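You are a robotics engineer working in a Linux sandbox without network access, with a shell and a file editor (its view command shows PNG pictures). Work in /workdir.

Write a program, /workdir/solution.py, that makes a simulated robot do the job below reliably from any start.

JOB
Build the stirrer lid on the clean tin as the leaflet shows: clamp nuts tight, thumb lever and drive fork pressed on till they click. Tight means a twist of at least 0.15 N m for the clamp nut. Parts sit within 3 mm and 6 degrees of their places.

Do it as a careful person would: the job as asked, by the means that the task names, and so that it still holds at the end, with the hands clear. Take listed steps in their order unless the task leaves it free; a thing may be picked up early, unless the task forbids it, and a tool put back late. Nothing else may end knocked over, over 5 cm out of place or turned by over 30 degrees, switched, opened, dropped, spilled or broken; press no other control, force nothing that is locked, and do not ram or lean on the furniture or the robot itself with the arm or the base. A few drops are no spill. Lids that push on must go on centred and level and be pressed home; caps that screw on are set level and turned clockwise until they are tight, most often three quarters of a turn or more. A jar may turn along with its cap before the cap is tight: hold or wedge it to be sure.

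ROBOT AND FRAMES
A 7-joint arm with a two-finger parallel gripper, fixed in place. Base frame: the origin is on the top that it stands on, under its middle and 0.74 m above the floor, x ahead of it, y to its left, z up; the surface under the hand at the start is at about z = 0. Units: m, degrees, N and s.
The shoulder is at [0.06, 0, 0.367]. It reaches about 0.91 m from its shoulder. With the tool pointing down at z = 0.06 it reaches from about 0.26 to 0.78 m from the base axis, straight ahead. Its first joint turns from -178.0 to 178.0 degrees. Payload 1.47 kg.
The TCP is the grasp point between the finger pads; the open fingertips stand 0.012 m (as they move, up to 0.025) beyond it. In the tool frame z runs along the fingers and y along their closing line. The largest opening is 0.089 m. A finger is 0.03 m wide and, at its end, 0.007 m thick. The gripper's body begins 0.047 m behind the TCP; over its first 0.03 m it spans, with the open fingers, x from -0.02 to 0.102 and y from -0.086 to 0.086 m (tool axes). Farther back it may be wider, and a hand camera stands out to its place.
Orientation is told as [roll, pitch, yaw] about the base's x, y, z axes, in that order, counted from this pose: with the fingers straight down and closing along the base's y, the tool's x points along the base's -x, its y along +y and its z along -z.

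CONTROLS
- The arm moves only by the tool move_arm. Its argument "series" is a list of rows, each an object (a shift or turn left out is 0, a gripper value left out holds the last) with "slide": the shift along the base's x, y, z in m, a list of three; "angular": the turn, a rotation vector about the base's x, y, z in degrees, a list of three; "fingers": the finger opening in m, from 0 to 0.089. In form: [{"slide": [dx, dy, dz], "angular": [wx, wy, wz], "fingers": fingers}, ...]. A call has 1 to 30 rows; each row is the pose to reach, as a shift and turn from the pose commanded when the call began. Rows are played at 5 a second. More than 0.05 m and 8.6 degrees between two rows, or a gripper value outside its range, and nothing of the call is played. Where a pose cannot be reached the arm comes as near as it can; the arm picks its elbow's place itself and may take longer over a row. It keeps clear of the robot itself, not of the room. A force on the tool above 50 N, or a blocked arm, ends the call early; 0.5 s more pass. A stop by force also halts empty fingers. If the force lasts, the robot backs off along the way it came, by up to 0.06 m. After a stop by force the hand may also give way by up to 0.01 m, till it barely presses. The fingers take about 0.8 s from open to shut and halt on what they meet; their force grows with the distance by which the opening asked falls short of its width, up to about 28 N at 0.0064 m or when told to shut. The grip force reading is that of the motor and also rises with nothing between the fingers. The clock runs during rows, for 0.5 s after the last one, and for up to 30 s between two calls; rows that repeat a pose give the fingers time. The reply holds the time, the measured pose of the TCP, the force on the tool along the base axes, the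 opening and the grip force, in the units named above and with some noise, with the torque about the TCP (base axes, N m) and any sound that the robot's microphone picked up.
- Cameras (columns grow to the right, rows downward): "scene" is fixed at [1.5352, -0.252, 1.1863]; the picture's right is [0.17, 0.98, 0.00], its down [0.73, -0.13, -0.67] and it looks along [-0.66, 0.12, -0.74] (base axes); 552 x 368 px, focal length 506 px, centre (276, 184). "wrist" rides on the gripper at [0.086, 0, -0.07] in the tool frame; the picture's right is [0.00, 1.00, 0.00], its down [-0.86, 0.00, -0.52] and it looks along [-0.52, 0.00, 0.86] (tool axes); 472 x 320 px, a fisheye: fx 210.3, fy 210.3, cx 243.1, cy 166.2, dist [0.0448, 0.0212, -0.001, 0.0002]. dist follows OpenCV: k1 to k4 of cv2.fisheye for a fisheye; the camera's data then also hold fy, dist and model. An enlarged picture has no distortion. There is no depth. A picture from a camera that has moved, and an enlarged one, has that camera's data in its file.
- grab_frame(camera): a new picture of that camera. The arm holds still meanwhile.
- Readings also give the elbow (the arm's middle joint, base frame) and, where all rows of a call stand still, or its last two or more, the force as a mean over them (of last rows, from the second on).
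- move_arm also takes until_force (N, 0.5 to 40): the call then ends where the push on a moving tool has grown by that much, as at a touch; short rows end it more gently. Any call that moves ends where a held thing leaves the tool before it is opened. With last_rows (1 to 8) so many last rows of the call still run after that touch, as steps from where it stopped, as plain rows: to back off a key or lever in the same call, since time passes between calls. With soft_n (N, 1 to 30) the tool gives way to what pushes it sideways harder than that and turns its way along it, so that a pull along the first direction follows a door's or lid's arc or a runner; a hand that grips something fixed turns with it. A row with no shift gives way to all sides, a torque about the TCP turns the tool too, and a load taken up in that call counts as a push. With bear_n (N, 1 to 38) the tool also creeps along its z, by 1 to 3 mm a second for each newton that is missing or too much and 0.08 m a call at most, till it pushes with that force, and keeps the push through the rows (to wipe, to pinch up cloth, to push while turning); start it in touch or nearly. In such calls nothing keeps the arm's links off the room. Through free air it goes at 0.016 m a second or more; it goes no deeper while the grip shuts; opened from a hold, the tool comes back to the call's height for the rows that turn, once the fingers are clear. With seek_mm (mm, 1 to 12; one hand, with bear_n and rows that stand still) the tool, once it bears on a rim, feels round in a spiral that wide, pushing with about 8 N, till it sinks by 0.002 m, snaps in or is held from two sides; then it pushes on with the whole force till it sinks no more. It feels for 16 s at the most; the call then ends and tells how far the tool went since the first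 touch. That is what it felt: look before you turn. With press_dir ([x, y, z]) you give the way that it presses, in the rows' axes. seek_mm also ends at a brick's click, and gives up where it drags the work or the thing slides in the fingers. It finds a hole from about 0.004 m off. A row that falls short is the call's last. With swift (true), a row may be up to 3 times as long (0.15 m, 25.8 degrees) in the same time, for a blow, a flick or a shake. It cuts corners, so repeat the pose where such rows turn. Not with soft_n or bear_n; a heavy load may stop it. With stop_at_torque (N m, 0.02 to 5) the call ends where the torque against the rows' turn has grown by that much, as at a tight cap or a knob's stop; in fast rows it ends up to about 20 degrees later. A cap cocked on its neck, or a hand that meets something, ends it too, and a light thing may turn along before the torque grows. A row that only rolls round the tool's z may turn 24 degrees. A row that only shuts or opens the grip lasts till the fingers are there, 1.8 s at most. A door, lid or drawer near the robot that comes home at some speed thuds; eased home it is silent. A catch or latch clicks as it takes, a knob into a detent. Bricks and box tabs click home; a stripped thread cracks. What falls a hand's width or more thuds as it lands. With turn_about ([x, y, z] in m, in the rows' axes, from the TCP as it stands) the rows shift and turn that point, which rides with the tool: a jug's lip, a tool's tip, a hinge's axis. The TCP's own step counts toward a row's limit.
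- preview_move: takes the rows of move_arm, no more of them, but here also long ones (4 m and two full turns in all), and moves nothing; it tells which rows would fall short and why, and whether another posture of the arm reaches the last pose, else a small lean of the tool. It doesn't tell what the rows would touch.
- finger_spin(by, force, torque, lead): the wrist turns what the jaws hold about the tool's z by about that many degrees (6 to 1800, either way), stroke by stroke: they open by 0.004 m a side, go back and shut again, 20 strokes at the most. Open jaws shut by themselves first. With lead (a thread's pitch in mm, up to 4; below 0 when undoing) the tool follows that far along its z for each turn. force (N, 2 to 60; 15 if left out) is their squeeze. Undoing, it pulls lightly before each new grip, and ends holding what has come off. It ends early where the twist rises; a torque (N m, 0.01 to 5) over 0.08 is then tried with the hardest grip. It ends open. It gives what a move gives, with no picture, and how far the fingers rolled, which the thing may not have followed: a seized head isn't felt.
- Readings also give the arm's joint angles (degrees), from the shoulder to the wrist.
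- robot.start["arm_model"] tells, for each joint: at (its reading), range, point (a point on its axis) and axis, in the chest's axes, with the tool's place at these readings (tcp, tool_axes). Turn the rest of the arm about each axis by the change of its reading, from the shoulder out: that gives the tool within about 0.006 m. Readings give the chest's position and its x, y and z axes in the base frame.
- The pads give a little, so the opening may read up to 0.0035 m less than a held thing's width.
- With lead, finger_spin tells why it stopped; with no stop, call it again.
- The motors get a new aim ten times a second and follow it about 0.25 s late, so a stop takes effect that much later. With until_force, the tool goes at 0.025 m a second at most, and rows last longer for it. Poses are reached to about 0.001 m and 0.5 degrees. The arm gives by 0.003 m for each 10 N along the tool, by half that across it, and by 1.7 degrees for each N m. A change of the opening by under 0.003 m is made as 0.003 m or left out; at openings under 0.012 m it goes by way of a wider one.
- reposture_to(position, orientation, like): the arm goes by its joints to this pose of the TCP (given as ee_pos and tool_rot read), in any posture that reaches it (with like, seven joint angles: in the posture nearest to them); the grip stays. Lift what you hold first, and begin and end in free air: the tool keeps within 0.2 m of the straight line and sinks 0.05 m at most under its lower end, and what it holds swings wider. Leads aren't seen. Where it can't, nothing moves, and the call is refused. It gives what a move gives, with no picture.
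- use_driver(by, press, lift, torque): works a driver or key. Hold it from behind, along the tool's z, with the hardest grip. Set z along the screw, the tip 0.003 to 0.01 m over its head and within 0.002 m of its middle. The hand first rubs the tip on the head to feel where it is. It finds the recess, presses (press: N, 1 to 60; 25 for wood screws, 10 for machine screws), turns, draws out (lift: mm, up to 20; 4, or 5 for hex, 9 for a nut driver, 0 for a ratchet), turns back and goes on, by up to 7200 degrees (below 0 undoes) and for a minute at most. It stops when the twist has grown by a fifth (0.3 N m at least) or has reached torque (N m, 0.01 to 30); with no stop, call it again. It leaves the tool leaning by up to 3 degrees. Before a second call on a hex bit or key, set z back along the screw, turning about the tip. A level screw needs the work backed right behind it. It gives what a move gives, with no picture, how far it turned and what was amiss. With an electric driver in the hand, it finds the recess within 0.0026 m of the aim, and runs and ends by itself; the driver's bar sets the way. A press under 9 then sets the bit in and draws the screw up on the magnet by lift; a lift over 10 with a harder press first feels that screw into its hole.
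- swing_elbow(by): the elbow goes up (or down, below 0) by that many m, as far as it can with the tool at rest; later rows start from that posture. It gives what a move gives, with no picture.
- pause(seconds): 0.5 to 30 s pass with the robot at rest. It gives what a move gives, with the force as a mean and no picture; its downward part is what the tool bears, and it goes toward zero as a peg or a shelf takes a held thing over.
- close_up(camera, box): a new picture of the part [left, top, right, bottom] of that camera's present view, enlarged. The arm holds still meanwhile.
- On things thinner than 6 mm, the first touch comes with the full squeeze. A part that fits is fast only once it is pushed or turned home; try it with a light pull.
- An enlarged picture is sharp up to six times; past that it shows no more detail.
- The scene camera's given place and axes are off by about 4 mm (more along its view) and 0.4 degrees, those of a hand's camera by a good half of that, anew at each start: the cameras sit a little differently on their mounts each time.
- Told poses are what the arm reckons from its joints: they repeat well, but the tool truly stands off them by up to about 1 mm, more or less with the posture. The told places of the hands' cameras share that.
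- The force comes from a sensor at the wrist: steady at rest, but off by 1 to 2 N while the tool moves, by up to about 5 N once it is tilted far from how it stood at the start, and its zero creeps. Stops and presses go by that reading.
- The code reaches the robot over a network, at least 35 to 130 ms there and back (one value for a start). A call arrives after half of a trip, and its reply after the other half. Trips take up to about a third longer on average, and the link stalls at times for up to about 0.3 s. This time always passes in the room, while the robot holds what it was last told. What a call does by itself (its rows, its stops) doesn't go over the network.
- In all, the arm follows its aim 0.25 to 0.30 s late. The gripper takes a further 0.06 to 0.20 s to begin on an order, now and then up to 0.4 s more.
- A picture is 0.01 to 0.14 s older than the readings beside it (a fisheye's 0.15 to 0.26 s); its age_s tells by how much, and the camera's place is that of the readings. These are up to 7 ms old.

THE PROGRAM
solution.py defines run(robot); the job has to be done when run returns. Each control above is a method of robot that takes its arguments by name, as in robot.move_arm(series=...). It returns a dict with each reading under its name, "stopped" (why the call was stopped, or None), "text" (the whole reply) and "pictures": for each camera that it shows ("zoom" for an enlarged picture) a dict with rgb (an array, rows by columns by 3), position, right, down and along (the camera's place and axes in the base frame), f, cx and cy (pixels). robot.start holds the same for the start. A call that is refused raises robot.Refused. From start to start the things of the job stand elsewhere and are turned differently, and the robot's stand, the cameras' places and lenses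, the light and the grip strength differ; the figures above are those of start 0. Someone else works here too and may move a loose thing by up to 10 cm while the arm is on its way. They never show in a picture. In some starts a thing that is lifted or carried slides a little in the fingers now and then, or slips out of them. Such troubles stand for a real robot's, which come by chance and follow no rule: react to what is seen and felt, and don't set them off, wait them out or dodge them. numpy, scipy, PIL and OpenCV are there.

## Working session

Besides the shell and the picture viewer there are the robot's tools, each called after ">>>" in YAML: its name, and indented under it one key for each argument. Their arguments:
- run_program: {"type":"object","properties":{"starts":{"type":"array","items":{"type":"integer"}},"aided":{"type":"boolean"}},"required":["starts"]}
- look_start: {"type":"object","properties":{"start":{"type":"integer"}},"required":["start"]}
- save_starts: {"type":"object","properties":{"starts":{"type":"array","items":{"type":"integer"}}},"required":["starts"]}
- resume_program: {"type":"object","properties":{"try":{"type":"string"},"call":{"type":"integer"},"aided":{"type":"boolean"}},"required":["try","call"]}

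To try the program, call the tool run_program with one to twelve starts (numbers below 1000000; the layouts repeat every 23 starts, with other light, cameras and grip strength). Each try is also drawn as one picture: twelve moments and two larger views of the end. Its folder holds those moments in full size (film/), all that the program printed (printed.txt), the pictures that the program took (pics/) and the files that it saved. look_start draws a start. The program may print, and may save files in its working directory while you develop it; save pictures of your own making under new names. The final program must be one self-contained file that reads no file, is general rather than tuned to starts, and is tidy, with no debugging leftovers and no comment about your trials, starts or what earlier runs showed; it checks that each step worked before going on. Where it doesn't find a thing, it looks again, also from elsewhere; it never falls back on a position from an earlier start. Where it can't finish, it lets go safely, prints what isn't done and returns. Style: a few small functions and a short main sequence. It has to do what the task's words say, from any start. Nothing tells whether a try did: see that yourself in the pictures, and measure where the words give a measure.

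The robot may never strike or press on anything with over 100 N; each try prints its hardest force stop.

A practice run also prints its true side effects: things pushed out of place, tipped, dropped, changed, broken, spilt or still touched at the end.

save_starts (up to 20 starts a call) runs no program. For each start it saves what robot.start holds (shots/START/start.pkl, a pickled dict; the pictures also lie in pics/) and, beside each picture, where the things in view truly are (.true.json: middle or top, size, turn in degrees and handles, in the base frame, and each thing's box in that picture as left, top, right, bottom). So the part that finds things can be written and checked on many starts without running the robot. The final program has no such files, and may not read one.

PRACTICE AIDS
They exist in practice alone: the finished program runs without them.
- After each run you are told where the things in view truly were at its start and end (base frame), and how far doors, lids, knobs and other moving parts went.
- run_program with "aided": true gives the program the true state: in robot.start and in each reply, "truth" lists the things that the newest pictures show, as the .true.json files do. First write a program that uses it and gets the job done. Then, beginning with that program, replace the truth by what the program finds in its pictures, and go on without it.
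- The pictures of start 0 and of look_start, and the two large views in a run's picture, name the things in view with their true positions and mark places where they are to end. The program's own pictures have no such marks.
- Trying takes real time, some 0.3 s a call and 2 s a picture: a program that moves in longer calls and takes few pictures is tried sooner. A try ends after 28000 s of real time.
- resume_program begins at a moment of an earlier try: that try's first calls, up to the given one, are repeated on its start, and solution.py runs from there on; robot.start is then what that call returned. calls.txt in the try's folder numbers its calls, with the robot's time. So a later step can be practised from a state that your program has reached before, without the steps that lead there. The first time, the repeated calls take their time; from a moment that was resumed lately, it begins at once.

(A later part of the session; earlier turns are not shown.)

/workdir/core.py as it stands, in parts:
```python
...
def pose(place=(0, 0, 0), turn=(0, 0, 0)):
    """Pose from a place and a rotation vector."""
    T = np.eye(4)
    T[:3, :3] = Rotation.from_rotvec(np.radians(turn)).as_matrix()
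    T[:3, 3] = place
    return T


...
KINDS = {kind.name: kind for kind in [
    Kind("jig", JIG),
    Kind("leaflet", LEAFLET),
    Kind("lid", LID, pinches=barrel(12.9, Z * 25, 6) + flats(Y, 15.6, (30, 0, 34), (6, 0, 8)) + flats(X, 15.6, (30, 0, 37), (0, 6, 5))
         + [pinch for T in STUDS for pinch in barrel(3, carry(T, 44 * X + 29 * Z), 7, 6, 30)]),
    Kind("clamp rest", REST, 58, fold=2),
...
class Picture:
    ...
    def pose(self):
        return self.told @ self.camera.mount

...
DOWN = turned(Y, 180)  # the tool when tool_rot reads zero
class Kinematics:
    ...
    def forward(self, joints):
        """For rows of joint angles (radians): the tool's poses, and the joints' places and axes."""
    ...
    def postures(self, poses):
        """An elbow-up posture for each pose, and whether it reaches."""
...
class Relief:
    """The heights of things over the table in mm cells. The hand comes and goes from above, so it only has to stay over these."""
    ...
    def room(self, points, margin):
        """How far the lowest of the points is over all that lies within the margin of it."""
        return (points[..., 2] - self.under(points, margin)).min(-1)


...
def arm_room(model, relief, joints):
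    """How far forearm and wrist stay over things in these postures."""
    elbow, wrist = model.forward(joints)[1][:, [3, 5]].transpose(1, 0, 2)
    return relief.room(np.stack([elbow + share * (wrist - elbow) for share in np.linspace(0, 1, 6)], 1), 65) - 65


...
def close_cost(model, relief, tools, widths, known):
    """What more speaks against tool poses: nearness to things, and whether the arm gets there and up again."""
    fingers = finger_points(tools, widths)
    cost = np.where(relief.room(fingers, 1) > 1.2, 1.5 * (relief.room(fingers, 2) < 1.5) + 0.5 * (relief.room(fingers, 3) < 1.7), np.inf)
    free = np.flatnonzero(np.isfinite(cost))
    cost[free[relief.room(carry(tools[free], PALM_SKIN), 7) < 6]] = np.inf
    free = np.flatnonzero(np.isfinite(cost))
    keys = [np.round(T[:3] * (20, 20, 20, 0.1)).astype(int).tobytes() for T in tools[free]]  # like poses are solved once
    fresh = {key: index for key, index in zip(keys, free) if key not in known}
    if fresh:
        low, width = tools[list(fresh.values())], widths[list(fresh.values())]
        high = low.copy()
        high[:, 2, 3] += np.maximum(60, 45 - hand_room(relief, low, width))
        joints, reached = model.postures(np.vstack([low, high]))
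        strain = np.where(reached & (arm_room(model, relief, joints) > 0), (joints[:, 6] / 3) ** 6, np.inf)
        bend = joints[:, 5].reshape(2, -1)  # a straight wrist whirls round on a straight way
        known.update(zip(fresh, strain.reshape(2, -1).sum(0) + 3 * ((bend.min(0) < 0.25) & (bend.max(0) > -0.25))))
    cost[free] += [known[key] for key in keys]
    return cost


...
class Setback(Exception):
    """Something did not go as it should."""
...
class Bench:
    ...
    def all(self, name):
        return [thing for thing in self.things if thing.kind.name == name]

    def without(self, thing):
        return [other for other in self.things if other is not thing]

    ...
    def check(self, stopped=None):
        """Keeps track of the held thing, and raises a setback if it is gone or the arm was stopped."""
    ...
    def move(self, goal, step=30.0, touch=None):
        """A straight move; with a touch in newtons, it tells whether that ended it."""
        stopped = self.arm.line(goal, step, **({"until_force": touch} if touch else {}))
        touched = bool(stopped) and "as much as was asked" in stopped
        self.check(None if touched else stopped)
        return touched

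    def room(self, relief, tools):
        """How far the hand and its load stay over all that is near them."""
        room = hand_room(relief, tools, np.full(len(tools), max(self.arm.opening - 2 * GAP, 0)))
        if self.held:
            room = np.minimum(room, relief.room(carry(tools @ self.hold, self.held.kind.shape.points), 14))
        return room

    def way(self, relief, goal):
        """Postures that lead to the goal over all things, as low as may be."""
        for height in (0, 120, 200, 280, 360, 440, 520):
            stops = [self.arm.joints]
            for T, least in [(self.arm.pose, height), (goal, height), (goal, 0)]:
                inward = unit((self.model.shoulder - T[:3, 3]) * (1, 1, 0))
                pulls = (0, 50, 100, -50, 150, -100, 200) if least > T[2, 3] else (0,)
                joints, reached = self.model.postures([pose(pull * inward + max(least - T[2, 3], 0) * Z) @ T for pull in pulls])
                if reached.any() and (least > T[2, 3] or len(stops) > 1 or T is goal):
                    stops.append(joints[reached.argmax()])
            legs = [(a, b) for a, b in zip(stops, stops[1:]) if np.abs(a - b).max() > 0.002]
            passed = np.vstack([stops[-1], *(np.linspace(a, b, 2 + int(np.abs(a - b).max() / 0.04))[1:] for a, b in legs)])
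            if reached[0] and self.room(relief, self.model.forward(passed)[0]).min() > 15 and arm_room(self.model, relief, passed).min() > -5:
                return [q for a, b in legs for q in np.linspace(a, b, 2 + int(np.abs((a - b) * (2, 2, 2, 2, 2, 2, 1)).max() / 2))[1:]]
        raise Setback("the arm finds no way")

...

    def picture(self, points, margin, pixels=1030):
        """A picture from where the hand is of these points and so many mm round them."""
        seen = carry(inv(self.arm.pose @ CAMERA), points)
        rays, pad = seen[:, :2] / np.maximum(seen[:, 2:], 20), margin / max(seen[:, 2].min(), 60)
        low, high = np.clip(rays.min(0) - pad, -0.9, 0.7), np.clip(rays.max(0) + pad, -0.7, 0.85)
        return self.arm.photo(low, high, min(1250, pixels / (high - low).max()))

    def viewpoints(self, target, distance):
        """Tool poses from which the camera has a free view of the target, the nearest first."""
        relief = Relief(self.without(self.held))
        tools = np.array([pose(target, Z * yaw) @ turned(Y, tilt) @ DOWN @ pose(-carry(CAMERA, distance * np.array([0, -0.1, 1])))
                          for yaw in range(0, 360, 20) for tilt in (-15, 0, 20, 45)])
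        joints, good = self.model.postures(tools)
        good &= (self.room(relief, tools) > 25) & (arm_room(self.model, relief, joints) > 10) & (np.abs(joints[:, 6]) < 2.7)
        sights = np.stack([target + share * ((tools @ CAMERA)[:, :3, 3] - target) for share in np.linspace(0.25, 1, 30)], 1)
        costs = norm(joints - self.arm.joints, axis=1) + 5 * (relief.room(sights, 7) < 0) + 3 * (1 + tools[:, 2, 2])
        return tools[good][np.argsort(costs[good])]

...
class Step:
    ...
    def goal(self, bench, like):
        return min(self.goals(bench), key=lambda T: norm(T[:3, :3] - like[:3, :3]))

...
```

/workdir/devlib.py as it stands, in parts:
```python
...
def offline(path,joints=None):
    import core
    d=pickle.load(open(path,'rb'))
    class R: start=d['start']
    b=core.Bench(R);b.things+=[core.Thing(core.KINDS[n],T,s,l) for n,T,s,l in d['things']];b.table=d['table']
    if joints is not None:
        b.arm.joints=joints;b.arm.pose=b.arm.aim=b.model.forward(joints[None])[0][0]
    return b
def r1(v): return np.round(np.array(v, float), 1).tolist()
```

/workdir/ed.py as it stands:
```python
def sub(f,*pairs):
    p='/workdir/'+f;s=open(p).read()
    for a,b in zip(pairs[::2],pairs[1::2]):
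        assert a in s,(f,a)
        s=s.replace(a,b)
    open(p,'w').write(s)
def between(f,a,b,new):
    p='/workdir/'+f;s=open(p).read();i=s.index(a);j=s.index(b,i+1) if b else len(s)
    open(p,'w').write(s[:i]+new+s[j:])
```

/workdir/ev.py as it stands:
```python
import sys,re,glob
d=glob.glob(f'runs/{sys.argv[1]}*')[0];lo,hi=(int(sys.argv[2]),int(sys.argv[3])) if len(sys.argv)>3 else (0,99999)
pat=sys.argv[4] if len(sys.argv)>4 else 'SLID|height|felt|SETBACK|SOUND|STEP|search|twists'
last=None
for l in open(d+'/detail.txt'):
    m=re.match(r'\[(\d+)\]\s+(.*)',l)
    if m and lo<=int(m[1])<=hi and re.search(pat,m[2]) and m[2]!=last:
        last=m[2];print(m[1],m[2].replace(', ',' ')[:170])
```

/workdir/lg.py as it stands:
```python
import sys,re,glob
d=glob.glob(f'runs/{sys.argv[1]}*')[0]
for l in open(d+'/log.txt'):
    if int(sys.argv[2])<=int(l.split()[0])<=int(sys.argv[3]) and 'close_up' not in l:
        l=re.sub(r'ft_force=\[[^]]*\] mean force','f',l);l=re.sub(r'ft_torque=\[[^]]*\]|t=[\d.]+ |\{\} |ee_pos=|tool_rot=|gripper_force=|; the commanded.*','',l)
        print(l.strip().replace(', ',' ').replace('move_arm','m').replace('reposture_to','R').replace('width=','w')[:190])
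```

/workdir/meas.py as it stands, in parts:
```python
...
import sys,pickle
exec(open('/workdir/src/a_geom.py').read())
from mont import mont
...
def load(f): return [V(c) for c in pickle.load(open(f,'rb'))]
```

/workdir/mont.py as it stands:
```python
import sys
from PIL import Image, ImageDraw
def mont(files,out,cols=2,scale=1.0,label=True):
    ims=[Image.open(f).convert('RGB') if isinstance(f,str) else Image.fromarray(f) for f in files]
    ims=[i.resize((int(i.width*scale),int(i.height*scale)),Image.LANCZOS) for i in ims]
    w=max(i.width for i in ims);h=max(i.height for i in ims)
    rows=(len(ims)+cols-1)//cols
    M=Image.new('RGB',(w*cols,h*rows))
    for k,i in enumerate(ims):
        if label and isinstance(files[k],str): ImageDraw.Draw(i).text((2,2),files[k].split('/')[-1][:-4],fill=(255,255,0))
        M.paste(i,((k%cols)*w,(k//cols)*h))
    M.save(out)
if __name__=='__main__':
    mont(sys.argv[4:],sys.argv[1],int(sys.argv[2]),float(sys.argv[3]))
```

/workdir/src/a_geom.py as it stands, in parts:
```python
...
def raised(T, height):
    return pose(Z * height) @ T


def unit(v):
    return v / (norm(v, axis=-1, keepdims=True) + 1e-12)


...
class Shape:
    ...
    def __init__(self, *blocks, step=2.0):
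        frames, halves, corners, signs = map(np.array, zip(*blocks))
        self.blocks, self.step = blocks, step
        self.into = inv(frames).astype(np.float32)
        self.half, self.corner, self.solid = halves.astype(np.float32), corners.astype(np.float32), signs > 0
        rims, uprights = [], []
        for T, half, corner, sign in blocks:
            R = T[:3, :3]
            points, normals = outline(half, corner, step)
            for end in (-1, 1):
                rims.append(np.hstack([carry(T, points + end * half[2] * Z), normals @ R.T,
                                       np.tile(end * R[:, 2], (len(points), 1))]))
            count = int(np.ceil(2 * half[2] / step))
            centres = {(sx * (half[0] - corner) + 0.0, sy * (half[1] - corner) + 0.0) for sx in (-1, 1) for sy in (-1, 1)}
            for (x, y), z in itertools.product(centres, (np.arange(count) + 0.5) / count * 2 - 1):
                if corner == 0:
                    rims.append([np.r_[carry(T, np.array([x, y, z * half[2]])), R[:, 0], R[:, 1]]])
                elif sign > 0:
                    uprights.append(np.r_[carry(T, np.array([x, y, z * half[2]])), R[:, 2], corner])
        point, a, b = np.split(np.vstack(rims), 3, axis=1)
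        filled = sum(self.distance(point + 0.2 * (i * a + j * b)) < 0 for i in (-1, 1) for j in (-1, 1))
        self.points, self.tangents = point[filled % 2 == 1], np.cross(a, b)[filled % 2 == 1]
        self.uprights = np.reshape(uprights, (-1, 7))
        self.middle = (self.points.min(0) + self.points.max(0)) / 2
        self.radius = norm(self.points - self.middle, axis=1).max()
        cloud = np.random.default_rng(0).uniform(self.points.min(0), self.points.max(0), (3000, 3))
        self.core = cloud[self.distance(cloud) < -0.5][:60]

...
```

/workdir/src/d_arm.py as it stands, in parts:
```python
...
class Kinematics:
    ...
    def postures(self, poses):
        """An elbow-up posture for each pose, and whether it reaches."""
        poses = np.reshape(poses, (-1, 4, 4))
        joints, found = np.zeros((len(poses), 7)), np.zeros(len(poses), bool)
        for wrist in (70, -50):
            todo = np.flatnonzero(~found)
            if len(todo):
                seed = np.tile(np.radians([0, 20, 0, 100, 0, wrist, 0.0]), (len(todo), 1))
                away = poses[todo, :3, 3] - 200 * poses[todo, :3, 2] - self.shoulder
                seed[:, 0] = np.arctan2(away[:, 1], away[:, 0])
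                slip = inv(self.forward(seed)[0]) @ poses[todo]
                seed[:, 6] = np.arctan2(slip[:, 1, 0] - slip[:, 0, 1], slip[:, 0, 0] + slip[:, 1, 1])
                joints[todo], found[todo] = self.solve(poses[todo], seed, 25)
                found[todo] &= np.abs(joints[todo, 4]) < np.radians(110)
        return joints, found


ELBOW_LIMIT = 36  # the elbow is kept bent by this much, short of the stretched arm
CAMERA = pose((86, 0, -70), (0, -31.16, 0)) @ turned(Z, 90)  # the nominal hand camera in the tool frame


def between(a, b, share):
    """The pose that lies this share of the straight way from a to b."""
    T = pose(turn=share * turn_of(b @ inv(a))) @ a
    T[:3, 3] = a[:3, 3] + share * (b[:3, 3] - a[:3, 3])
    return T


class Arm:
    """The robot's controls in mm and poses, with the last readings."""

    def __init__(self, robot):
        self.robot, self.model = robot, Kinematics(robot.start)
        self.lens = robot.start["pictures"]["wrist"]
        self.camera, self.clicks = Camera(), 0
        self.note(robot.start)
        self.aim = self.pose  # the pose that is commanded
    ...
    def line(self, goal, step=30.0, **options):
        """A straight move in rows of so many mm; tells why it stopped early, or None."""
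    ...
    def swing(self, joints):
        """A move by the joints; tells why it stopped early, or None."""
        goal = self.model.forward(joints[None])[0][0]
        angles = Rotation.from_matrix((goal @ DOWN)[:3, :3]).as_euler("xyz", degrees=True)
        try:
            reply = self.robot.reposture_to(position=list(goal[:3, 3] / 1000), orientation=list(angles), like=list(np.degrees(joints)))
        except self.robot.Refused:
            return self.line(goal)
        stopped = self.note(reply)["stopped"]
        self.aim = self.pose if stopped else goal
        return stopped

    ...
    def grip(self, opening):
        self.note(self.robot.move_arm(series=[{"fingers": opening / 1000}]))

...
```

```bash
cd /workdir && for r in 011 012 013 014; do echo == $r; sed -n '/^def run(robot)/,$p' runs/${r}_start10/solution.py | cut -c1-220; head -c 1500 runs/${r}_start10/printed.txt; done
```

```text
== 011
def run(robot):
    b=restore(robot,'/workdir/runs/010_start10/st1.pkl');a=b.arm;T=a.pose
    for k in range(12):
        a.note(a.robot.move_arm(series=[{'slide':[0,0,-.0008]}]*3));print(r1(a.pose[:3,3]-T[:3,3]),r1(a.force),a.reply['ft_torque'],a.reply.get('sound'))
    print(a.reply['text'])
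[0.0, 0.0, 0.0] [-0.4, 0.1, 0.3] [-0.07, -0.03, 0.01] None
[0.4, 0.7, 0.2] [-0.9, -0.9, 2.5] [0.15, 0.04, 0.06] None
[0.7, 0.7, 0.2] [-1.8, 0.2, 5.3] [-0.04, -0.08, -0.04] None
[0.8, 0.6, 0.2] [-1.2, 0.8, 6.6] [-0.07, -0.07, -0.04] None
[0.8, 0.6, 0.2] [-1.3, 0.9, 6.7] [-0.15, -0.01, -0.03] None
[0.8, 0.5, -0.2] [-2.1, 1.4, 8.8] [-0.13, -0.02, -0.01] None
[-0.8, 0.5, -5.4] [-3.2, 1.5, 8.8] [0.05, -0.09, 0.0] None
[-0.2, 0.6, -5.4] [-0.3, -0.2, 0.5] [0.1, -0.04, -0.01] None
[-0.2, 0.6, -5.4] [-1.2, 0.5, 2.9] [0.17, 0.11, 0.02] None
[-0.2, 0.6, -5.4] [-2.2, 1.2, 5.4] [0.03, -0.06, -0.08] None
[-0.1, 0.7, -5.4] [-3.2, 2.1, 7.7] [-0.05, 0.1, -0.04] None
[-0.6, 1.0, -6.7] [-3.6, 1.8, 6.2] [-0.06, 0.1, -0.03] None
t: 186.0
ee_pos: [0.4485, -0.2372, 0.1668]
tool_rot: [0.0, -6.6, 134.8]
ft_force: [-4.3, 2.2, 6.8]
mean force: [-3.61, 1.84, 6.15]
ft_torque: [-0.06, 0.1, -0.03]
width: 0.016
gripper_force: 21.7
joint angles: [-38.3, 15.7, 6.4, 124.8, -0.3, 46.0, 13.5]
elbow: [0.1649, -0.0761, 0.6352]
joints allow a turn about the tool's z of: [170.0, -230.0]
chest position: [0.0001, -0.0001, 0.3671]
chest axes: [[1.0, 0.0, 0.0001], [0.0, 1.0, -0.0001], [-0.0001, 0.0001, 1.0]]
== 012
def run(robot):
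    b=restore(robot,'/workdir/runs/010_start10/st1.pkl');a=b.arm;T=a.pose
    for k in range(12):
        a.note(a.robot.move_arm(series=[{'slide':[0,0,-.0008]}]*3));print(r1(a.pose[:3,3]-T[:3,3]),r1(a.force),a.reply['ft_torque'],a.reply.get('sound'))
    print(a.reply['text'])
[0.0, -0.1, 0.0] [-1.0, 0.0, 2.6] [0.04, -0.03, 0.0] None
[0.0, -0.1, 0.0] [-1.1, 0.0, 2.8] [0.06, -0.01, 0.0] None
[0.3, -0.3, 0.0] [-1.5, 0.4, 4.8] [0.04, 0.01, 0.0] None
[-0.1, -0.4, -0.1] [-1.5, 0.9, 6.3] [0.07, 0.04, -0.01] None
[0.6, -0.9, 0.0] [-2.2, 1.0, 8.7] [0.08, 0.03, 0.0] None
[0.7, -1.2, 0.0] [-2.4, 1.3, 10.0] [0.07, 0.08, -0.01] None
[0.6, -1.2, -0.2] [-2.4, 1.4, 10.1] [0.13, 0.05, -0.01] None
[-0.3, -0.5, -3.4] [-2.5, 1.2, 10.5] [0.05, 0.06, 0.0] None
[0.7, -1.0, -3.3] [-1.9, 0.9, 8.0] [0.03, 0.02, 0.0] None
[0.7, -1.0, -3.4] [-1.9, 0.9, 7.9] [0.04, 0.01, 0.0] None
[0.6, -0.7, -4.2] [-2.2, 0.7, 8.6] [0.04, 0.0, 0.0] None
[0.6, -1.0, -4.2] [-3.1, 1.9, 10.3] [0.09, 0.03, 0.0] None
t: 222.2
ee_pos: [0.4271, -0.2143, 0.2165]
tool_rot: [-0.3, 1.4, 150.2]
ft_force: [-3.1, 1.8, 10.4]
mean force: [-3.11, 1.89, 10.31]
ft_torque: [0.09, 0.03, 0.0]
width: 0.0196
gripper_force: 20.8
joint angles: [-27.3, 0.2, -3.1, 137.0, 0.5, 41.4, -0.9]
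elbow: [0.106, -0.0271, 0.6601]
joints allow a turn about the tool's z of: [170.0, -170.0]
chest position: [0.0001, -0.0001, 0.3671]
chest axes: [[1.0, 0.0, 0.0002], [0.0, 1.0, -0.0001], [-0.0002, 0.0001, 1.0]]
== 013
def run(robot):
    b=restore(robot,'/workdir/runs/010_start10/st3.pkl');a=b.arm
    s=b.all('seal')[0];T=a.pose.copy();T[:3,:3]=(turned(Z,150)@DOWN)[:3,:3];T[:3,3]=carry(s.pose,Z*(14+25+4));a.grip(11);a.line(T);print(a.opening,r1(a.pose[:3,3]))
    for k in range(30):
        a.note(a.robot.move_arm(series=[{'slide':[0,0,-.001]},{'slide':[0,0,-.002]}]+[{'slide':[0,0,-.002]}]*2));print(r1(a.pose[:3,3]-T[:3,3]),r1(a.force),a.reply.get('sound') or '')
        if a.force[2]>36:break
    a.line(raised(a.pose,50))
    for n in ('seal','lid'):
        t=b.all(n)[0];t.pose=raised(b.all('lid')[0].pose,32.5) if n=='seal' else t.pose;fit(t,[b.picture(near(t),10)],b.things,4,(2,2,4,1,1,3));print(n,p6(t.pose))
10.8 [426.4, -212.8, 235.4]
[0.7, 0.1, -1.6] [-0.4, -0.2, 0.3] 
[-0.1, -0.2, -3.5] [-0.2, 0.0, 1.0] 
[0.3, -0.1, -3.6] [-1.2, 0.6, 4.3] 
[1.0, -0.8, -3.8] [-0.6, 1.0, 7.0] 
[0.8, -0.5, -5.8] [-1.6, 1.2, 6.9] 
[1.3, -0.9, -7.3] [-2.1, 1.4, 9.1] 
[1.6, -0.7, -7.4] [-3.1, 1.6, 11.6] 
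[1.6, -0.3, -9.2] [-4.0, 1.9, 13.0] 
[1.5, -0.6, -10.3] [-5.1, 2.9, 16.2] 
[1.5, -0.5, -11.6] [-5.6, 3.7, 16.5] 
[1.5, -0.2, -14.1] [-5.3, 2.9, 16.1] 
[1.4, -0.6, -15.5] [-5.6, 4.1, 16.5] 
[1.2, -1.0, -18.2] [-5.7, 3.7, 16.5] 
[1.3, -0.6, -19.2] [-5.5, 2.7, 16.3] 
[1.0, -0.7, -21.9] [-5.6, 3.7, 16.5] 
[1.1, -0.6, -23.8] [-5.0, 3.4, 16.1] 
[1.2, -0.8, -26.1] [-4.9, 3.5, 16.1] 
[1.2, -0.8, -28.2] [-5.1, 3.5, 16.2] 
[1.3, -0.3, -29.6] [-5.3, 2.4, 16.1] 
[1.1, -0.6, -31.7] [-5.6, 3.8, 16.5] 
[1.1, -0.7, -34.1] [-5.4, 3.7, 16.5] 
[1.4, -0.5, -35.4] [-5.3, 2.3, 16.2] 
[1.1, -0.5, -38.0] [-5.5, 3.1, 16.4] 
[1.2, -0.5, -38.3] [-6.8, 3.3, 19.4] 
[1.2, -0.6, -38.4] [-8.8, 5.7, 24.1] 
[1.2, -0.5, -38.4] [-10.6, 5.5, 28.1] 
[1.2, -0.6, -38.5] [-12.6, 6.5, 32.4] 
[1.6, -1.5, -38.4] [-13.4, 7.2, 36.0] 
seal [428.0, -214.3, 160.3, -0.2, -0.2, -44.7]
lid [424.3, -211.4, 125.4, 0.0, 0.1, -45.1]
== 014
def run(robot):
    b=restore(robot,'/workdir/runs/010_start10/st3.pkl');a=b.arm
    a.line(raised(a.pose,30));aim=a.pose[:3,3].copy();R=a.pose.copy();rng=np.random.default_rng(0);E=[]
    for k in range(36):
        d=[np.array([0,0,-1.]),rng.normal(0,.4,3),rng.normal(0,5,3)][k//12]
        a.note(a.robot.move_arm(series=[{'slide':list(d/1000)}]*3));aim+=d;E.append(np.r_[a.pose[:3,3]-aim,turn_of(a.pose@inv(R))]);q=a.reply['joint angles']
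        if k<14:print(r1(E[-1]),q)
    E=np.array(E)
    for k in range(3):print(r1(E[12*k:12*k+12].mean(0)*10),r1(E[12*k:12*k+12].std(0)*10),r1(np.diff(E[12*k:12*k+12],axis=0).std(0)*10))
    for k in range(4):a.wait(1);print(r1(a.pose[:3,3]-aim))
    C=pose((200,-330,150));z=unit(np.array([425,-212,135.])-C[:3,3]);x=unit(np.cross(z,Z));
    t=b.all('lid')[0]
    for yaw in (60,100,20):
        T=pose((425,-212,135),Z*yaw)@turned(Y,-50)@turned(Z,0)@DOWN@pose(-carry(CAMERA,Z*240));q,ok=b.model.postures(T)
        if ok[0]:
            b.travel(T);fit(t,[b.picture(near(t),10)],b.things,2,ON_TIN);break
[0.1, -0.1, -0.2, -0.0, 0.0, 0.0] [-27.0, -6.6, -3.3, 132.8, -0.3, 52.2, -0.2]
[-0.1, -0.1, 0.1, -0.0, 0.0, 0.0] [-27.0, -6.5, -3.3, 132.9, -0.3, 52.0, -0.3]
[0.2, -0.1, 0.2, -0.0, 0.0, 0.0] [-27.0, -6.4, -3.3, 133.0, -0.3, 51.8, -0.3]
[0.2, -0.1, 1.3, -0.0, 0.0, 0.0] [-27.0, -6.4, -3.3, 133.0, -0.3, 51.8, -0.3]
[-0.2, -0.1, 0.0, -0.0, 0.0, 0.0] [-27.0, -6.2, -3.3, 133.2, -0.3, 51.5, -0.3]
[-0.1, -0.2, 0.0, -0.0, 0.0, 0.0] [-27.0, -6.1, -3.3, 133.3, -0.3, 51.3, -0.3]
[0.0, -0.1, 0.0, -0.0, 0.0, 0.0] [-27.0, -6.1, -3.3, 133.4, -0.3, 51.1, -0.3]
[0.0, -0.1, -0.1, -0.0, 0.0, 0.0] [-27.0, -6.0, -3.3, 133.5, -0.3, 51.0, -0.3]
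[0.0, -0.1, 1.1, -0.0, 0.0, 0.0] [-27.0, -6.0, -3.3, 133.5, -0.3, 51.0, -0.3]
[0.1, -0.2, 1.1, -0.0, 0.0, 0.0] [-27.0, -5.9, -3.3, 133.5, -0.3, 50.8, -0.3]
[0.1, -0.2, 0.0, -0.0, 0.0, 0.0] [-27.0, -5.7, -3.3, 133.7, -0.3, 50.4, -0.3]
[-0.2, -0.2, 0.0, -0.0, 0.0, 0.0] [-27.0, -5.6, -3.3, 133.8, -0.3, 50.3, -0.3]
[0.7, -0.2, 0.2, -0.0, 0.0, 0.0] [-27.0, -5.5, -3.3, 133.5, -0.3, 50.4, -0.2]
[0.7, -1.0, 0.2, -0.0, 0.0, 0.0] [-27.0, -5.5, -3.3, 133.5, -0.3, 50.4, -0.2]
[0.1, -1.3, 2.9, -0.0, 0.0, 0.0] [1.3, 0.5, 5.2, 0.0, 0.0, 0.0] [1.9, 0.5, 7.2, 0.0, 0.0, 0.0]
[2.7, -3.3, 2.6, -0.0, -0.1, 0.0] [3.4, 3.3, 2.7, 0.1, 0.2, 0.0] [4.3, 5.4, 4.5, 0.2, 0.4, 0.0]
[2.8, -1.1, 4.3, -0.1, -0.2, 0.0] [1.5, 2.7, 2.8, 0.2, 0.4, 0.0] [1.7, 4.1, 4.7, 0.1, 0.2, 0.0]
[0.1, -0.3, 0.7]
[0.1, -0.3, 0.7]
[0.1, -0.3, 0.7]
[0.1, -0.3, 0.7]
```

```bash
cd /workdir && grep -E '^(409|410|413|414|386|387|373|374|375)\b' runs/022_start0/calls.txt | cut -c1-600; head -3 runs/022_start0/calls.txt | cut -c1-300; cat runs/022_start0/printed.txt | head -40; ls runs/022_start0/pics | head; ./py -c "
import pickle;d=pickle.load(open('runs/022_start0/st5.pkl','rb'));print(d['start']['arm_model']);print([(n,T[:3,3].round()) for n,T,s,l in d['things']])"
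```

```text
373 490.7 s reposture_to
374 492.2 s reposture_to
375 493.8 s reposture_to
386 506.2 s move_arm
387 508.3 s reposture_to
409 538.3 s reposture_to
410 539.9 s pause
413 544.9 s reposture_to
414 547.3 s move_arm
1 1.8 s move_arm
2 5.4 s reposture_to
3 7.8 s reposture_to
solution.py:450: RuntimeWarning: Mean of empty slice.
  results.append([np.maximum(edges, 0).mean(0) * np.abs(paint).mean(0) ** 2, (edges >= 0).mean(0)])
numpy/_core/_methods.py:136: RuntimeWarning: invalid value encountered in divide
  ret = um.true_divide(
survey 69 139
0 paddle n123 211s s0.57 [-0.9, -0.7, -1.4, 0.1, -0.1, 0.0]
1 lid n176 298s s0.63 [-0.6, 0.0, -0.0, 0.0, -0.0, -0.0]
the arm stopped: stopped in row 3: the held thing left the tool; the commanded pose is now the measured one; trying again
the arm stopped: stopped in row 1: the force on the tool passed its limit at 50 N (the readings are from after the stop); the commanded pose is now the measured one; trying again
2 seal n284 530s s0.77 [-0.7, -1.1, -0.1, 0.4, -1.2, -135.1]
3 clamp n327 604s s0.75 [-0.6, 0.2, 0.6, 0.7, 0.0, -0.1]
4 clamp n371 668s s0.78 [0.9, -0.2, 0.7, -1.2, -0.2, 0.1]
the arm finds no way; trying again
the arm stopped: the force on the tool passed its limit at 76 N (the readings are from after the stop); the commanded pose is now the measured one; trying again
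5 clamp n467 800s s0.75 [1.1, -0.2, 0.5, -1.0, 0.1, -0.2]
6 clamp n511 851s s0.73 [-0.2, 0.0, 0.2, 0.8, 0.7, 0.1]
the arm finds no way; trying again
the arm finds no way; trying again
the arm finds no way; trying again
the arm finds no way; trying again
the arm finds no way; trying again
the arm finds no way; trying again
7 nut n783 1313s s0.62 [0.3, -1.4, 1.2, -0.8, -0.3, -134.7]
the arm finds no way; trying again
the arm finds no way; trying again
the arm finds no way; trying again
the arm finds no way; trying again
the arm finds no way; trying again
the arm finds no way; trying again
8 nut n1063 1815s s0.62 [-0.3, -0.3, 1.8, 1.1, 0.7, 150.0]
the arm finds no way; trying again
the arm finds no way; trying again
the arm finds no way; trying again
the arm finds no way; trying again
the arm finds no way; trying again
the arm finds no way; trying again
the arm finds no way; trying again
the arm finds no way; trying again
step 9 failed Setback('the nut is not in place') 1218
000_scene.json
000_scene.png
000_wrist.json
000_wrist.png
006_zoom.json
006_zoom.png
007_zoom.json
007_zoom.png
008_zoom.json
008_zoom.png
{'at': [44.32, -11.96, -7.1, 124.37, -1.6, 67.47, -142.01], 'range': [[-175.0, 175.0], [-116.0, 118.0], [-175.0, 175.0], [-3.0, 181.0], [-175.0, 175.0], [-95.0, 178.0], [-175.0, 175.0]], 'point': [[0.06, 0.0, 0.0], [0.06, 0.0, 0.0], [0.0165, -0.0424, 0.2867], [0.0575, -0.0115, 0.2975], [0.3316, 0.1999, 0.238], [0.3316, 0.1999, 0.238], [0.3916, 0.2467, 0.1411]], 'axis': [[0.0, 0.0, 1.0], [-0.6987, 0.7154, 0.0], [-0.1483, -0.1448, 0.9783], [-0.6069, 0.7944, 0.0256], [0.7282, 0.5687, -0.3825], [-0.6155, 0.7881, -0.0001], [0.0006, 0.0003, -1.0]], 'slides': [False, False, False, False, False, False, False], 'tcp': [0.3917, 0.2467, -0.0087], 'tool_axes': [[-1.0, 0.0, -0.0006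], [0.0, 1.0, 0.0003], [0.0006, 0.0003, -1.0]]}
[('jig', array([ 530., -107.,    1.])), ('leaflet', array([ 515., -516.,    1.])), ('lid', array([ 531., -107.,  125.])), ('clamp rest', array([425., 183.,  -0.])), ('paddle', array([ 531., -107.,   11.])), ('lever', array([ 691., -314.,    0.])), ('seal', array([ 532., -107.,  158.])), ('clamp', array([ 489., -115.,  140.])), ('clamp', array([ 524., -152.,  140.])), ('clamp', array([250.,  90.,   4.])), ('clamp', array([ 443., -193.,    3.])), ('nut', array([649., -30.,  11.])), ('nut', array([337.,  92.,  11.])), ('nut', array([319., 115.,  11.])), ('nut', array([312., 306.,  11.])), ('slide', array([558.,  86.,  -0.])), ('fork', array([ 719., -447.,   11.]))]
```

```bash
cd /workdir && sed -n '405,414p' runs/022_start0/calls.txt; grep -E '^(408|409|410|411|412|413) ' runs/022_start0/log.txt | cut -c1-330; cat > tmp/t.py <<'E'
from devlib import *
from core import *
b=offline('runs/022_start0/st5.pkl')
def P(p,r):
    T=pose(p);T[:3,:3]=Rotation.from_euler('xyz',r,degrees=True).as_matrix()@DOWN[:3,:3];return T
T=P([413.3,-213.7,199.9],[-.1,25.7,140.5]);q,ok=b.model.postures(T);print(np.degrees(q).round(),ok)
G=P([574.5+10,-99.3+20,139.4+23+25+30],[0,0,170]);
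for yaw in (170,-170,-150):
  G=P([574.5+10,-99.3+20,139.4+23+25+30],[0,0,yaw]);q2,ok=b.model.postures(G);print(np.degrees(q2).round(),ok)
  for Tq in b.model.forward(np.linspace(q[0],q2[0],9))[0]: print('  ',r1(Tq[:3,3]),r1(Rotation.from_matrix((Tq@DOWN)[:3,:3]).as_euler('xyz',degrees=True)))
E
./py tmp/t.py
```

```text
405 530.0 s close_up
406 532.1 s move_arm
407 533.4 s move_arm
408 536.2 s move_arm
409 538.3 s reposture_to
410 539.9 s pause
411 541.6 s move_arm
412 543.4 s reposture_to
413 544.9 s reposture_to
414 547.3 s move_arm
409 move_arm {} rows=7 t=536.2 ee_pos=[413.3, -213.7, 199.9] tool_rot=[-0.1, 25.7, 140.5] ft_force=[0.1, 0.1, -0.3] mean force=[0.28, -0.01, 0.15] ft_torque=[-0.07, 0.0, 0.0] width=16.1 gripper_force=28.4
410 reposture_to {} rows=0 t=538.3 ee_pos=[525.7, -165.5, 185.9] tool_rot=[3.2, 10.8, 170.9] ft_force=[-1.4, -3.0, 1.4] ft_torque=[-0.1, 0.05, 0.03] width=17.5 gripper_force=27.9 STOP the force on the tool passed its limit at 76 N (the readings are from after the stop); the commanded pose is now the measured one
411 pause {'seconds': 1} rows=0 t=539.9 ee_pos=[525.6, -166.0, 185.5] tool_rot=[2.5, 11.1, 170.4] ft_force=[-1.0, -2.8, 0.5] mean force=[-1.04, -2.84, 0.57] ft_torque=[-0.08, 0.05, 0.03] width=17.5 gripper_force=27.7
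412 move_arm {} rows=4 t=541.6 ee_pos=[526.4, -163.3, 227.6] tool_rot=[2.4, 11.2, 170.4] ft_force=[-0.1, 0.1, 0.2] mean force=[0.1, 0.11, 0.17] ft_torque=[-0.02, -0.01, 0.02] width=17.5 gripper_force=27.7
413 reposture_to {} rows=0 t=543.4 ee_pos=[460.9, -213.5, 197.6] tool_rot=[3.8, 15.9, 152.9] ft_force=[0.0, 0.1, 0.1] ft_torque=[-0.05, 0.0, 0.01] width=17.5 gripper_force=28.2
[[-37.  -6.   1. 159. -34.   2.  37.]] [ True]
[[ -9.  19.  -0. 112.  -0.  49.   1.]] [ True]
   [413.3, -213.7, 199.9] [-0.1, 25.7, 140.5]
   [436.1, -218.9, 202.8] [2.8, 23.4, 144.0]
   [459.4, -217.9, 205.5] [4.8, 20.6, 147.2]
   [482.9, -210.5, 207.7] [6.0, 17.5, 150.4]
   [506.1, -196.6, 209.6] [6.3, 14.1, 153.7]
   [528.5, -176.3, 211.3] [5.9, 10.5, 157.1]
   [549.4, -149.8, 212.9] [4.7, 6.9, 160.9]
   [568.3, -117.3, 214.9] [2.7, 3.4, 165.2]
   [584.5, -79.3, 217.4] [-0.0, -0.0, 170.0]
[[ -9.  19.  -0. 112.  -0.  49. -19.]] [ True]
   [413.3, -213.7, 199.9] [-0.1, 25.7, 140.5]
   [436.1, -218.9, 202.8] [3.8, 23.2, 146.7]
   [459.4, -217.9, 205.5] [6.6, 20.1, 152.5]
   [482.9, -210.5, 207.7] [8.2, 16.5, 158.2]
   [506.1, -196.6, 209.6] [8.7, 12.8, 163.9]
   [528.5, -176.3, 211.3] [8.1, 9.0, 169.7]
   [549.4, -149.8, 212.9] [6.3, 5.5, 175.9]
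   [568.3, -117.3, 214.9] [3.6, 2.4, -177.3]
   [584.5, -79.3, 217.4] [0.0, 0.0, -170.0]
[[ -9.  19.  -0. 112.  -0.  49. -39.]] [ True]
   [413.3, -213.7, 199.9] [-0.1, 25.7, 140.5]
   [436.1, -218.9, 202.8] [4.9, 23.0, 149.4]
   [459.4, -217.9, 205.5] [8.4, 19.4, 157.8]
   [482.9, -210.5, 207.7] [10.4, 15.3, 165.9]
   [506.1, -196.6, 209.6] [10.8, 11.1, 174.0]
   [528.5, -176.3, 211.3] [9.8, 7.1, -177.8]
   [549.4, -149.8, 212.9] [7.5, 3.7, -169.1]
   [568.3, -117.3, 214.9] [4.2, 1.2, -159.9]
   [584.5, -79.3, 217.4] [0.0, -0.0, -150.0]
```

```bash
cd /workdir && cat t_plan.py; ls *.py dev_runs shots; python3 lg.py 022_start1 824 845; python3 ev.py 022_start1 824 840 plan;  python3 lg.py 022_start2 365 385
```

```text
from devlib import *
from core import *
def world(s):
    W=pickle.load(open(f'tmp/w{s}.pkl','rb'))[0]
    th=[Thing(Kind('stand',STAND),np.eye(4))]+[Thing(KINDS[n],T) for n,T in W]
    for t in th[1:]: t.pose[2,3]-=carry(t.pose,t.kind.shape.points)[:,2].min()
    return th,Kinematics(pickle.load(open(f'shots/{s}/start.pkl','rb')))
def desc(r,A):
    if r is None: return 'None'
    c,g,w,e=r;t=lambda T:round(np.degrees(np.arccos(-T[2,2]))*np.sign(T[2,0]+1e-9))
    return f'c{c:.1f} t{t(A@g)}/{t(e@g)}'
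for s in map(int,sys.argv[1:]):
    th,model=world(s);jig=th[1].pose;lid=raised(jig,122);line=f'{s}: '
    table=cv2.convexHull(np.float32([t.middle[:2] for t in th[1:]]))
    steps=[('paddle',raised(jig,12)),('lid',lid),('seal',raised(lid,32.5))]+[('clamp',lid@T@pose((44,0,14))) for T in STUDS]+[('nut',lid@T@pose((44,0,26))) for T in STUDS]+[('slide',lid@pose((-45.6,0,20))),('spring',lid@pose((61.9,0,24))),('lever',lid@pose((30,0,44))),('fork',raised(lid,62))]
    done=[]
    for n,goal in steps:
        t0=time.time();k=KINDS[n];t=[t for t in th if t.kind is k and t not in done][0]
        G=grasps_of(k)
        if n in('nut',):
            m=(G[0][:,2,2]<-.999)&(norm(G[0][:,:2,3],axis=1)<.5);G=tuple(a[m] for a in G)
        if 0:
            m=(G[0][:,2,2]<-.9);G=tuple(a[m] for a in G)
        ends=np.array([goal@turned(Z,360*i/k.fold) for i in range(k.fold)]);out=[]
        for i in range(5):
            r=next_move(model,table,th,t,ends,G);out.append(desc(r,t.pose))
            if r is None:break
            t.pose=r.end
            if r.end[2,3]>11 and norm(r.end[:3,3]-goal[:3,3])<1:break
        if len(out)>1 or r is None or r.cost>3:line+=f'{n} '+' > '.join(out)+f' {time.time()-t0:.0f}s; '
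        t.pose=goal;done.append(t)
    print(line,flush=True)
build.py
core.py
dev.py
devlib.py
ed.py
ev.py
lg.py
lib0.py
m1.py
m2.py
meas.py
mont.py
sh.py
solution.py
t_over.py
t_plan.py

dev_runs:
h.py
over.py

shots:
0
1
10
11
2
3
4
5
6
7
8
9
825 m rows=1 [502.1 -7.9 258.3] [0.0 -15.0 40.0] f=[0.03 0.42 0.66]  w28.3 0.1
826 R rows=0 [322.2 21.8 199.9] [-0.1 5.6 159.4] ft_force=[0.2 0.1 0.9]  w28.3 0.0
827 R rows=0 [322.4 21.6 92.7] [-0.1 5.5 159.4] ft_force=[-0.2 0.1 0.7]  w28.3 0.0
828 m rows=3 [322.6 21.2 77.4] [-0.1 5.5 159.4] f=[-0.16 0.61 1.02]  w28.3 0.0
830 m rows=4 [320.8 20.5 58.3] [0.0 5.3 161.9] f=[0.02 0.07 0.84]  w28.3 0.1
832 m rows=4 [320.9 20.3 40.3] [0.0 5.3 162.0] f=[0.12 0.29 0.83]  w28.3 0.0
833 m {'until_force': 5} rows=6 [321.1 20.5 33.0] [0.1 5.3 161.9] f=[0.04 0.06 0.83]  w28.3 0.1
834 m rows=1 [321.2 20.6 32.2] [0.1 5.3 161.9] f=[0.28 0.15 1.11]  w22.1 27.5
837 m rows=7 [320.8 20.2 57.7] [-0.1 5.5 161.9] f=[-0.03 -0.01 0.55]  w22.1 28.6
838 m rows=4 [320.7 20.3 92.6] [0.1 5.3 161.9] f=[-0.16 0.01 0.81]  w22.1 27.4
824 plan nut [338.1 15.6 10.1] c11.1 w22 t5/6 to[612.7 115.4 10.9] at[14.5 -0.0 23.8]
367 R rows=0 [330.7 189.2 449.7] [-0.1 17.8 -144.7] ft_force=[-0.6 0.7 -0.7]  w14.1 0.1
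368 m rows=3 [330.6 189.3 449.7] [-0.1 17.8 -145.2] f=[-0.39 0.71 -0.46]  w14.1 0.1
373 R rows=0 [389.6 -0.2 450.0] [-0.2 17.9 -180.0] ft_force=[-0.4 0.1 -0.5]  w14.1 0.1
374 m rows=3 [389.6 0.4 450.0] [0.0 18.0 -179.8] f=[-0.35 0.32 -0.51]  w14.1 0.0
379 R rows=0 [457.0 -37.4 319.1] [-14.7 20.6 -145.3] ft_force=[-0.4 0.8 -0.1]  w14.1 0.1
380 R rows=0 [475.5 -133.6 164.2] [0.0 45.1 -120.1] ft_force=[0.1 1.2 -0.9]  w14.1 0.1
381 m rows=3 [475.4 -133.2 164.5] [0.0 45.0 -120.1] f=[0.0 1.2 -0.84]  w14.1 0.0
```

```bash
cd /workdir && for r in 022_start0 022_start1 022_start2 021_start10 019_start10 018_start10; do python3 - $r <<'E'
import sys,re
L=[l for l in open(f'runs/{sys.argv[1]}/log.txt')];n=[int(l.split()[0]) for l in L]
print(sys.argv[1],sum('reposture' in l for l in L))
for i in range(1,len(n)):
    if n[i]-n[i-1]>1:
        f=lambda l:' '.join(re.findall(r'(?:ee_pos|tool_rot)=(\[[^]]*\])',l))
        j=i-1
        while 'ee_pos' not in L[j]: j-=1
        print('  ',n[i]-1,f(L[j]),'->',f(L[i]))
E
done
```

```text
022_start0 183
   408 [412.6, -213.4, 63.4] [-0.1, 25.7, 140.5] -> [413.3, -213.7, 199.9] [-0.1, 25.7, 140.5]
   415 [412.2, -212.4, 199.7] [0.0, 25.4, 140.2] -> [412.6, -212.3, 63.5] [0.0, 25.4, 140.2]
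022_start1 131
022_start2 100
   447 [484.0, -424.3, 450.0] [0.1, 18.0, 135.1] -> [172.5, -310.2, 450.0] [-0.2, 17.8, 110.0]
   522 [484.5, -424.0, 450.2] [-0.1, 17.9, 135.0] -> [173.0, -309.8, 450.0] [-0.1, 18.2, 109.9]
   597 [484.2, -424.6, 450.5] [0.0, 18.0, 135.1] -> [172.9, -310.0, 449.9] [0.1, 18.0, 109.8]
021_start10 29
   494 [536.4, -98.8, 199.5] [0.0, 31.0, 155.0] -> [536.4, -99.1, 199.5] [0.0, 31.0, 155.0]
019_start10 14
018_start10 14
```

```bash
cd /workdir && cat > tmp/e1.py <<'E'
from ed import *
between('src/f_bench.py','    def way(self, relief, goal):','    def picture(self','''    def ways(self, relief, end):
        """Lists of postures that lead over all things to the end posture, the shortest first."""
        ups, downs = ([tuple(q) for q in (joints, *self.model.postures_over(joints))] for joints in (self.arm.joints, end))

        @lru_cache(None)
        def clear(a, b):
            passed = np.linspace(a, b, 2 + int(span(a, b) / 0.07))[1:]
            return self.room(relief, self.model.forward(passed)[0]).min() > 18 and arm_room(self.model, relief, passed).min() > -5

        routes = [list(itertools.pairwise(dict.fromkeys([ups[0], up, down, downs[0]]))) for up in ups for down in downs]
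        for legs in sorted(routes, key=lambda legs: sum(0.3 + span(a, b) for a, b in legs)):
            if all(clear(a, b) for a, b in legs[::2] + legs[1::2]):
                yield [q for a, b in legs for q in np.linspace(a, b, 2 + int(span(a, b) / 2))[1:]]

    def swing(self, joints):
        """A move by the joints; tells whether the arm took up that posture."""
        self.check(self.arm.swing(joints))
        return np.abs(self.arm.joints - joints).max() < 0.15

    def travel(self, goal, opening=None):
        """Goes straight up, across by the joints and straight down to the goal."""
        relief = Relief(self.without(self.held))
        if (lift := 30 - self.room(relief, self.arm.pose[None])[0]) > 2:
            self.move(raised(self.arm.aim, lift))
        if opening is not None and abs(opening - self.arm.opening) > 1:
            self.arm.grip(opening)
        over = raised(goal, max(30 - self.room(relief, goal[None])[0], 0))
        (end,), (reached,) = self.model.postures(over)
        for skipped in range(6 * reached):
            way = next(itertools.islice(self.ways(relief, end), skipped, None), [])
            all(map(self.swing, way))
            if norm((self.arm.pose - over)[:3] * (300, 300, 300, 1)) < 20:
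                return self.move(goal)
            if not way:
                self.move(raised(self.arm.aim, 30))
        raise Setback("the arm finds no way")

''')
sub('src/f_bench.py','& (np.abs(joints[:, 6]) < 2.7)','\n        good &= (np.abs(joints[:, 5]) > STRAIGHT) & (np.abs(joints[:, 6]) < 2.7)','> 10) \n','> 10)\n')
sub('src/d_arm.py','''        return joints, found


ELBOW_LIMIT = 36  # the elbow is kept bent by this much, short of the stretched arm
''','''        return joints, found

    def postures_over(self, joints):
        """Postures in which the tool stands higher than in this one, as it is turned or upright."""
        tool = self.forward(joints[None])[0][0]
        place, lean = tool[:3, 3], np.cross(tool[:3, 2], -Z)
        upright = pose(place, unit(lean) * np.degrees(np.arctan2(norm(lean), -tool[2, 2]))) @ pose(-place) @ tool
        inward = unit((self.shoulder - place) * (1, 1, 0))
        poses = [pose(pull * inward + lift * Z) @ T for T in (tool, upright)[:1 + (norm(lean) > 0.2)]
                 for lift in (50, 130, 210, 300, 420) for pull in (0, 90, -90, 180)]
        joints, found = self.postures(poses)
        return joints[found & (np.abs(joints[:, 5]) > STRAIGHT)]


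def span(a, b):
    """How far two postures lie apart."""
    return np.abs(np.subtract(a, b) * (2, 2, 2, 2, 2, 2, 1)).max()


ELBOW_LIMIT = 36  # the elbow is kept bent by this much, short of the stretched arm
STRAIGHT = 0.25  # a wrist that is bent by less (in radians) whirls round on a straight way
''','''        except self.robot.Refused:
            return self.line(goal)''','''        except self.robot.Refused:
            return None''')
sub('src/e_plan.py','''        bend = joints[:, 5].reshape(2, -1)  # a straight wrist whirls round on a straight way
        known.update(zip(fresh, strain.reshape(2, -1).sum(0) + 3 * ((bend.min(0) < 0.25) & (bend.max(0) > -0.25))))''',
'''        bend = joints[:, 5].reshape(2, -1)
        known.update(zip(fresh, strain.reshape(2, -1).sum(0) + 5 * ((bend.min(0) < STRAIGHT) & (bend.max(0) > -STRAIGHT))))''')
sub('src/a_geom.py','< -0.5][:60]','< -0.3][:60]')
E
./py tmp/e1.py; python3 build.py; ls tmp/w*.pkl; ./py -c "
import pickle
for s in range(12):
    W=pickle.load(open(f'tmp/w{s}.pkl','rb'))[0];print(s,len(W),end='; ')
from core import *
print([(k.name,len(k.shape.core)) for k in KINDS.values()])
"
```

```text
tmp/w0.pkl
tmp/w1.pkl
tmp/w10.pkl
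tmp/w11.pkl
tmp/w2.pkl
tmp/w3.pkl
tmp/w4.pkl
tmp/w5.pkl
tmp/w6.pkl
tmp/w7.pkl
tmp/w8.pkl
tmp/w9.pkl
0 18; 1 18; 2 18; 3 18; 4 18; 5 18; 6 18; 7 18; 8 18; 9 18; 10 18; 11 18; [('jig', 60), ('leaflet', 47), ('lid', 60), ('clamp rest', 60), ('paddle', 34), ('lever', 60), ('seal', 60), ('clamp', 60), ('nut', 60), ('slide', 60), ('fork', 60), ('spring', 60)]
```

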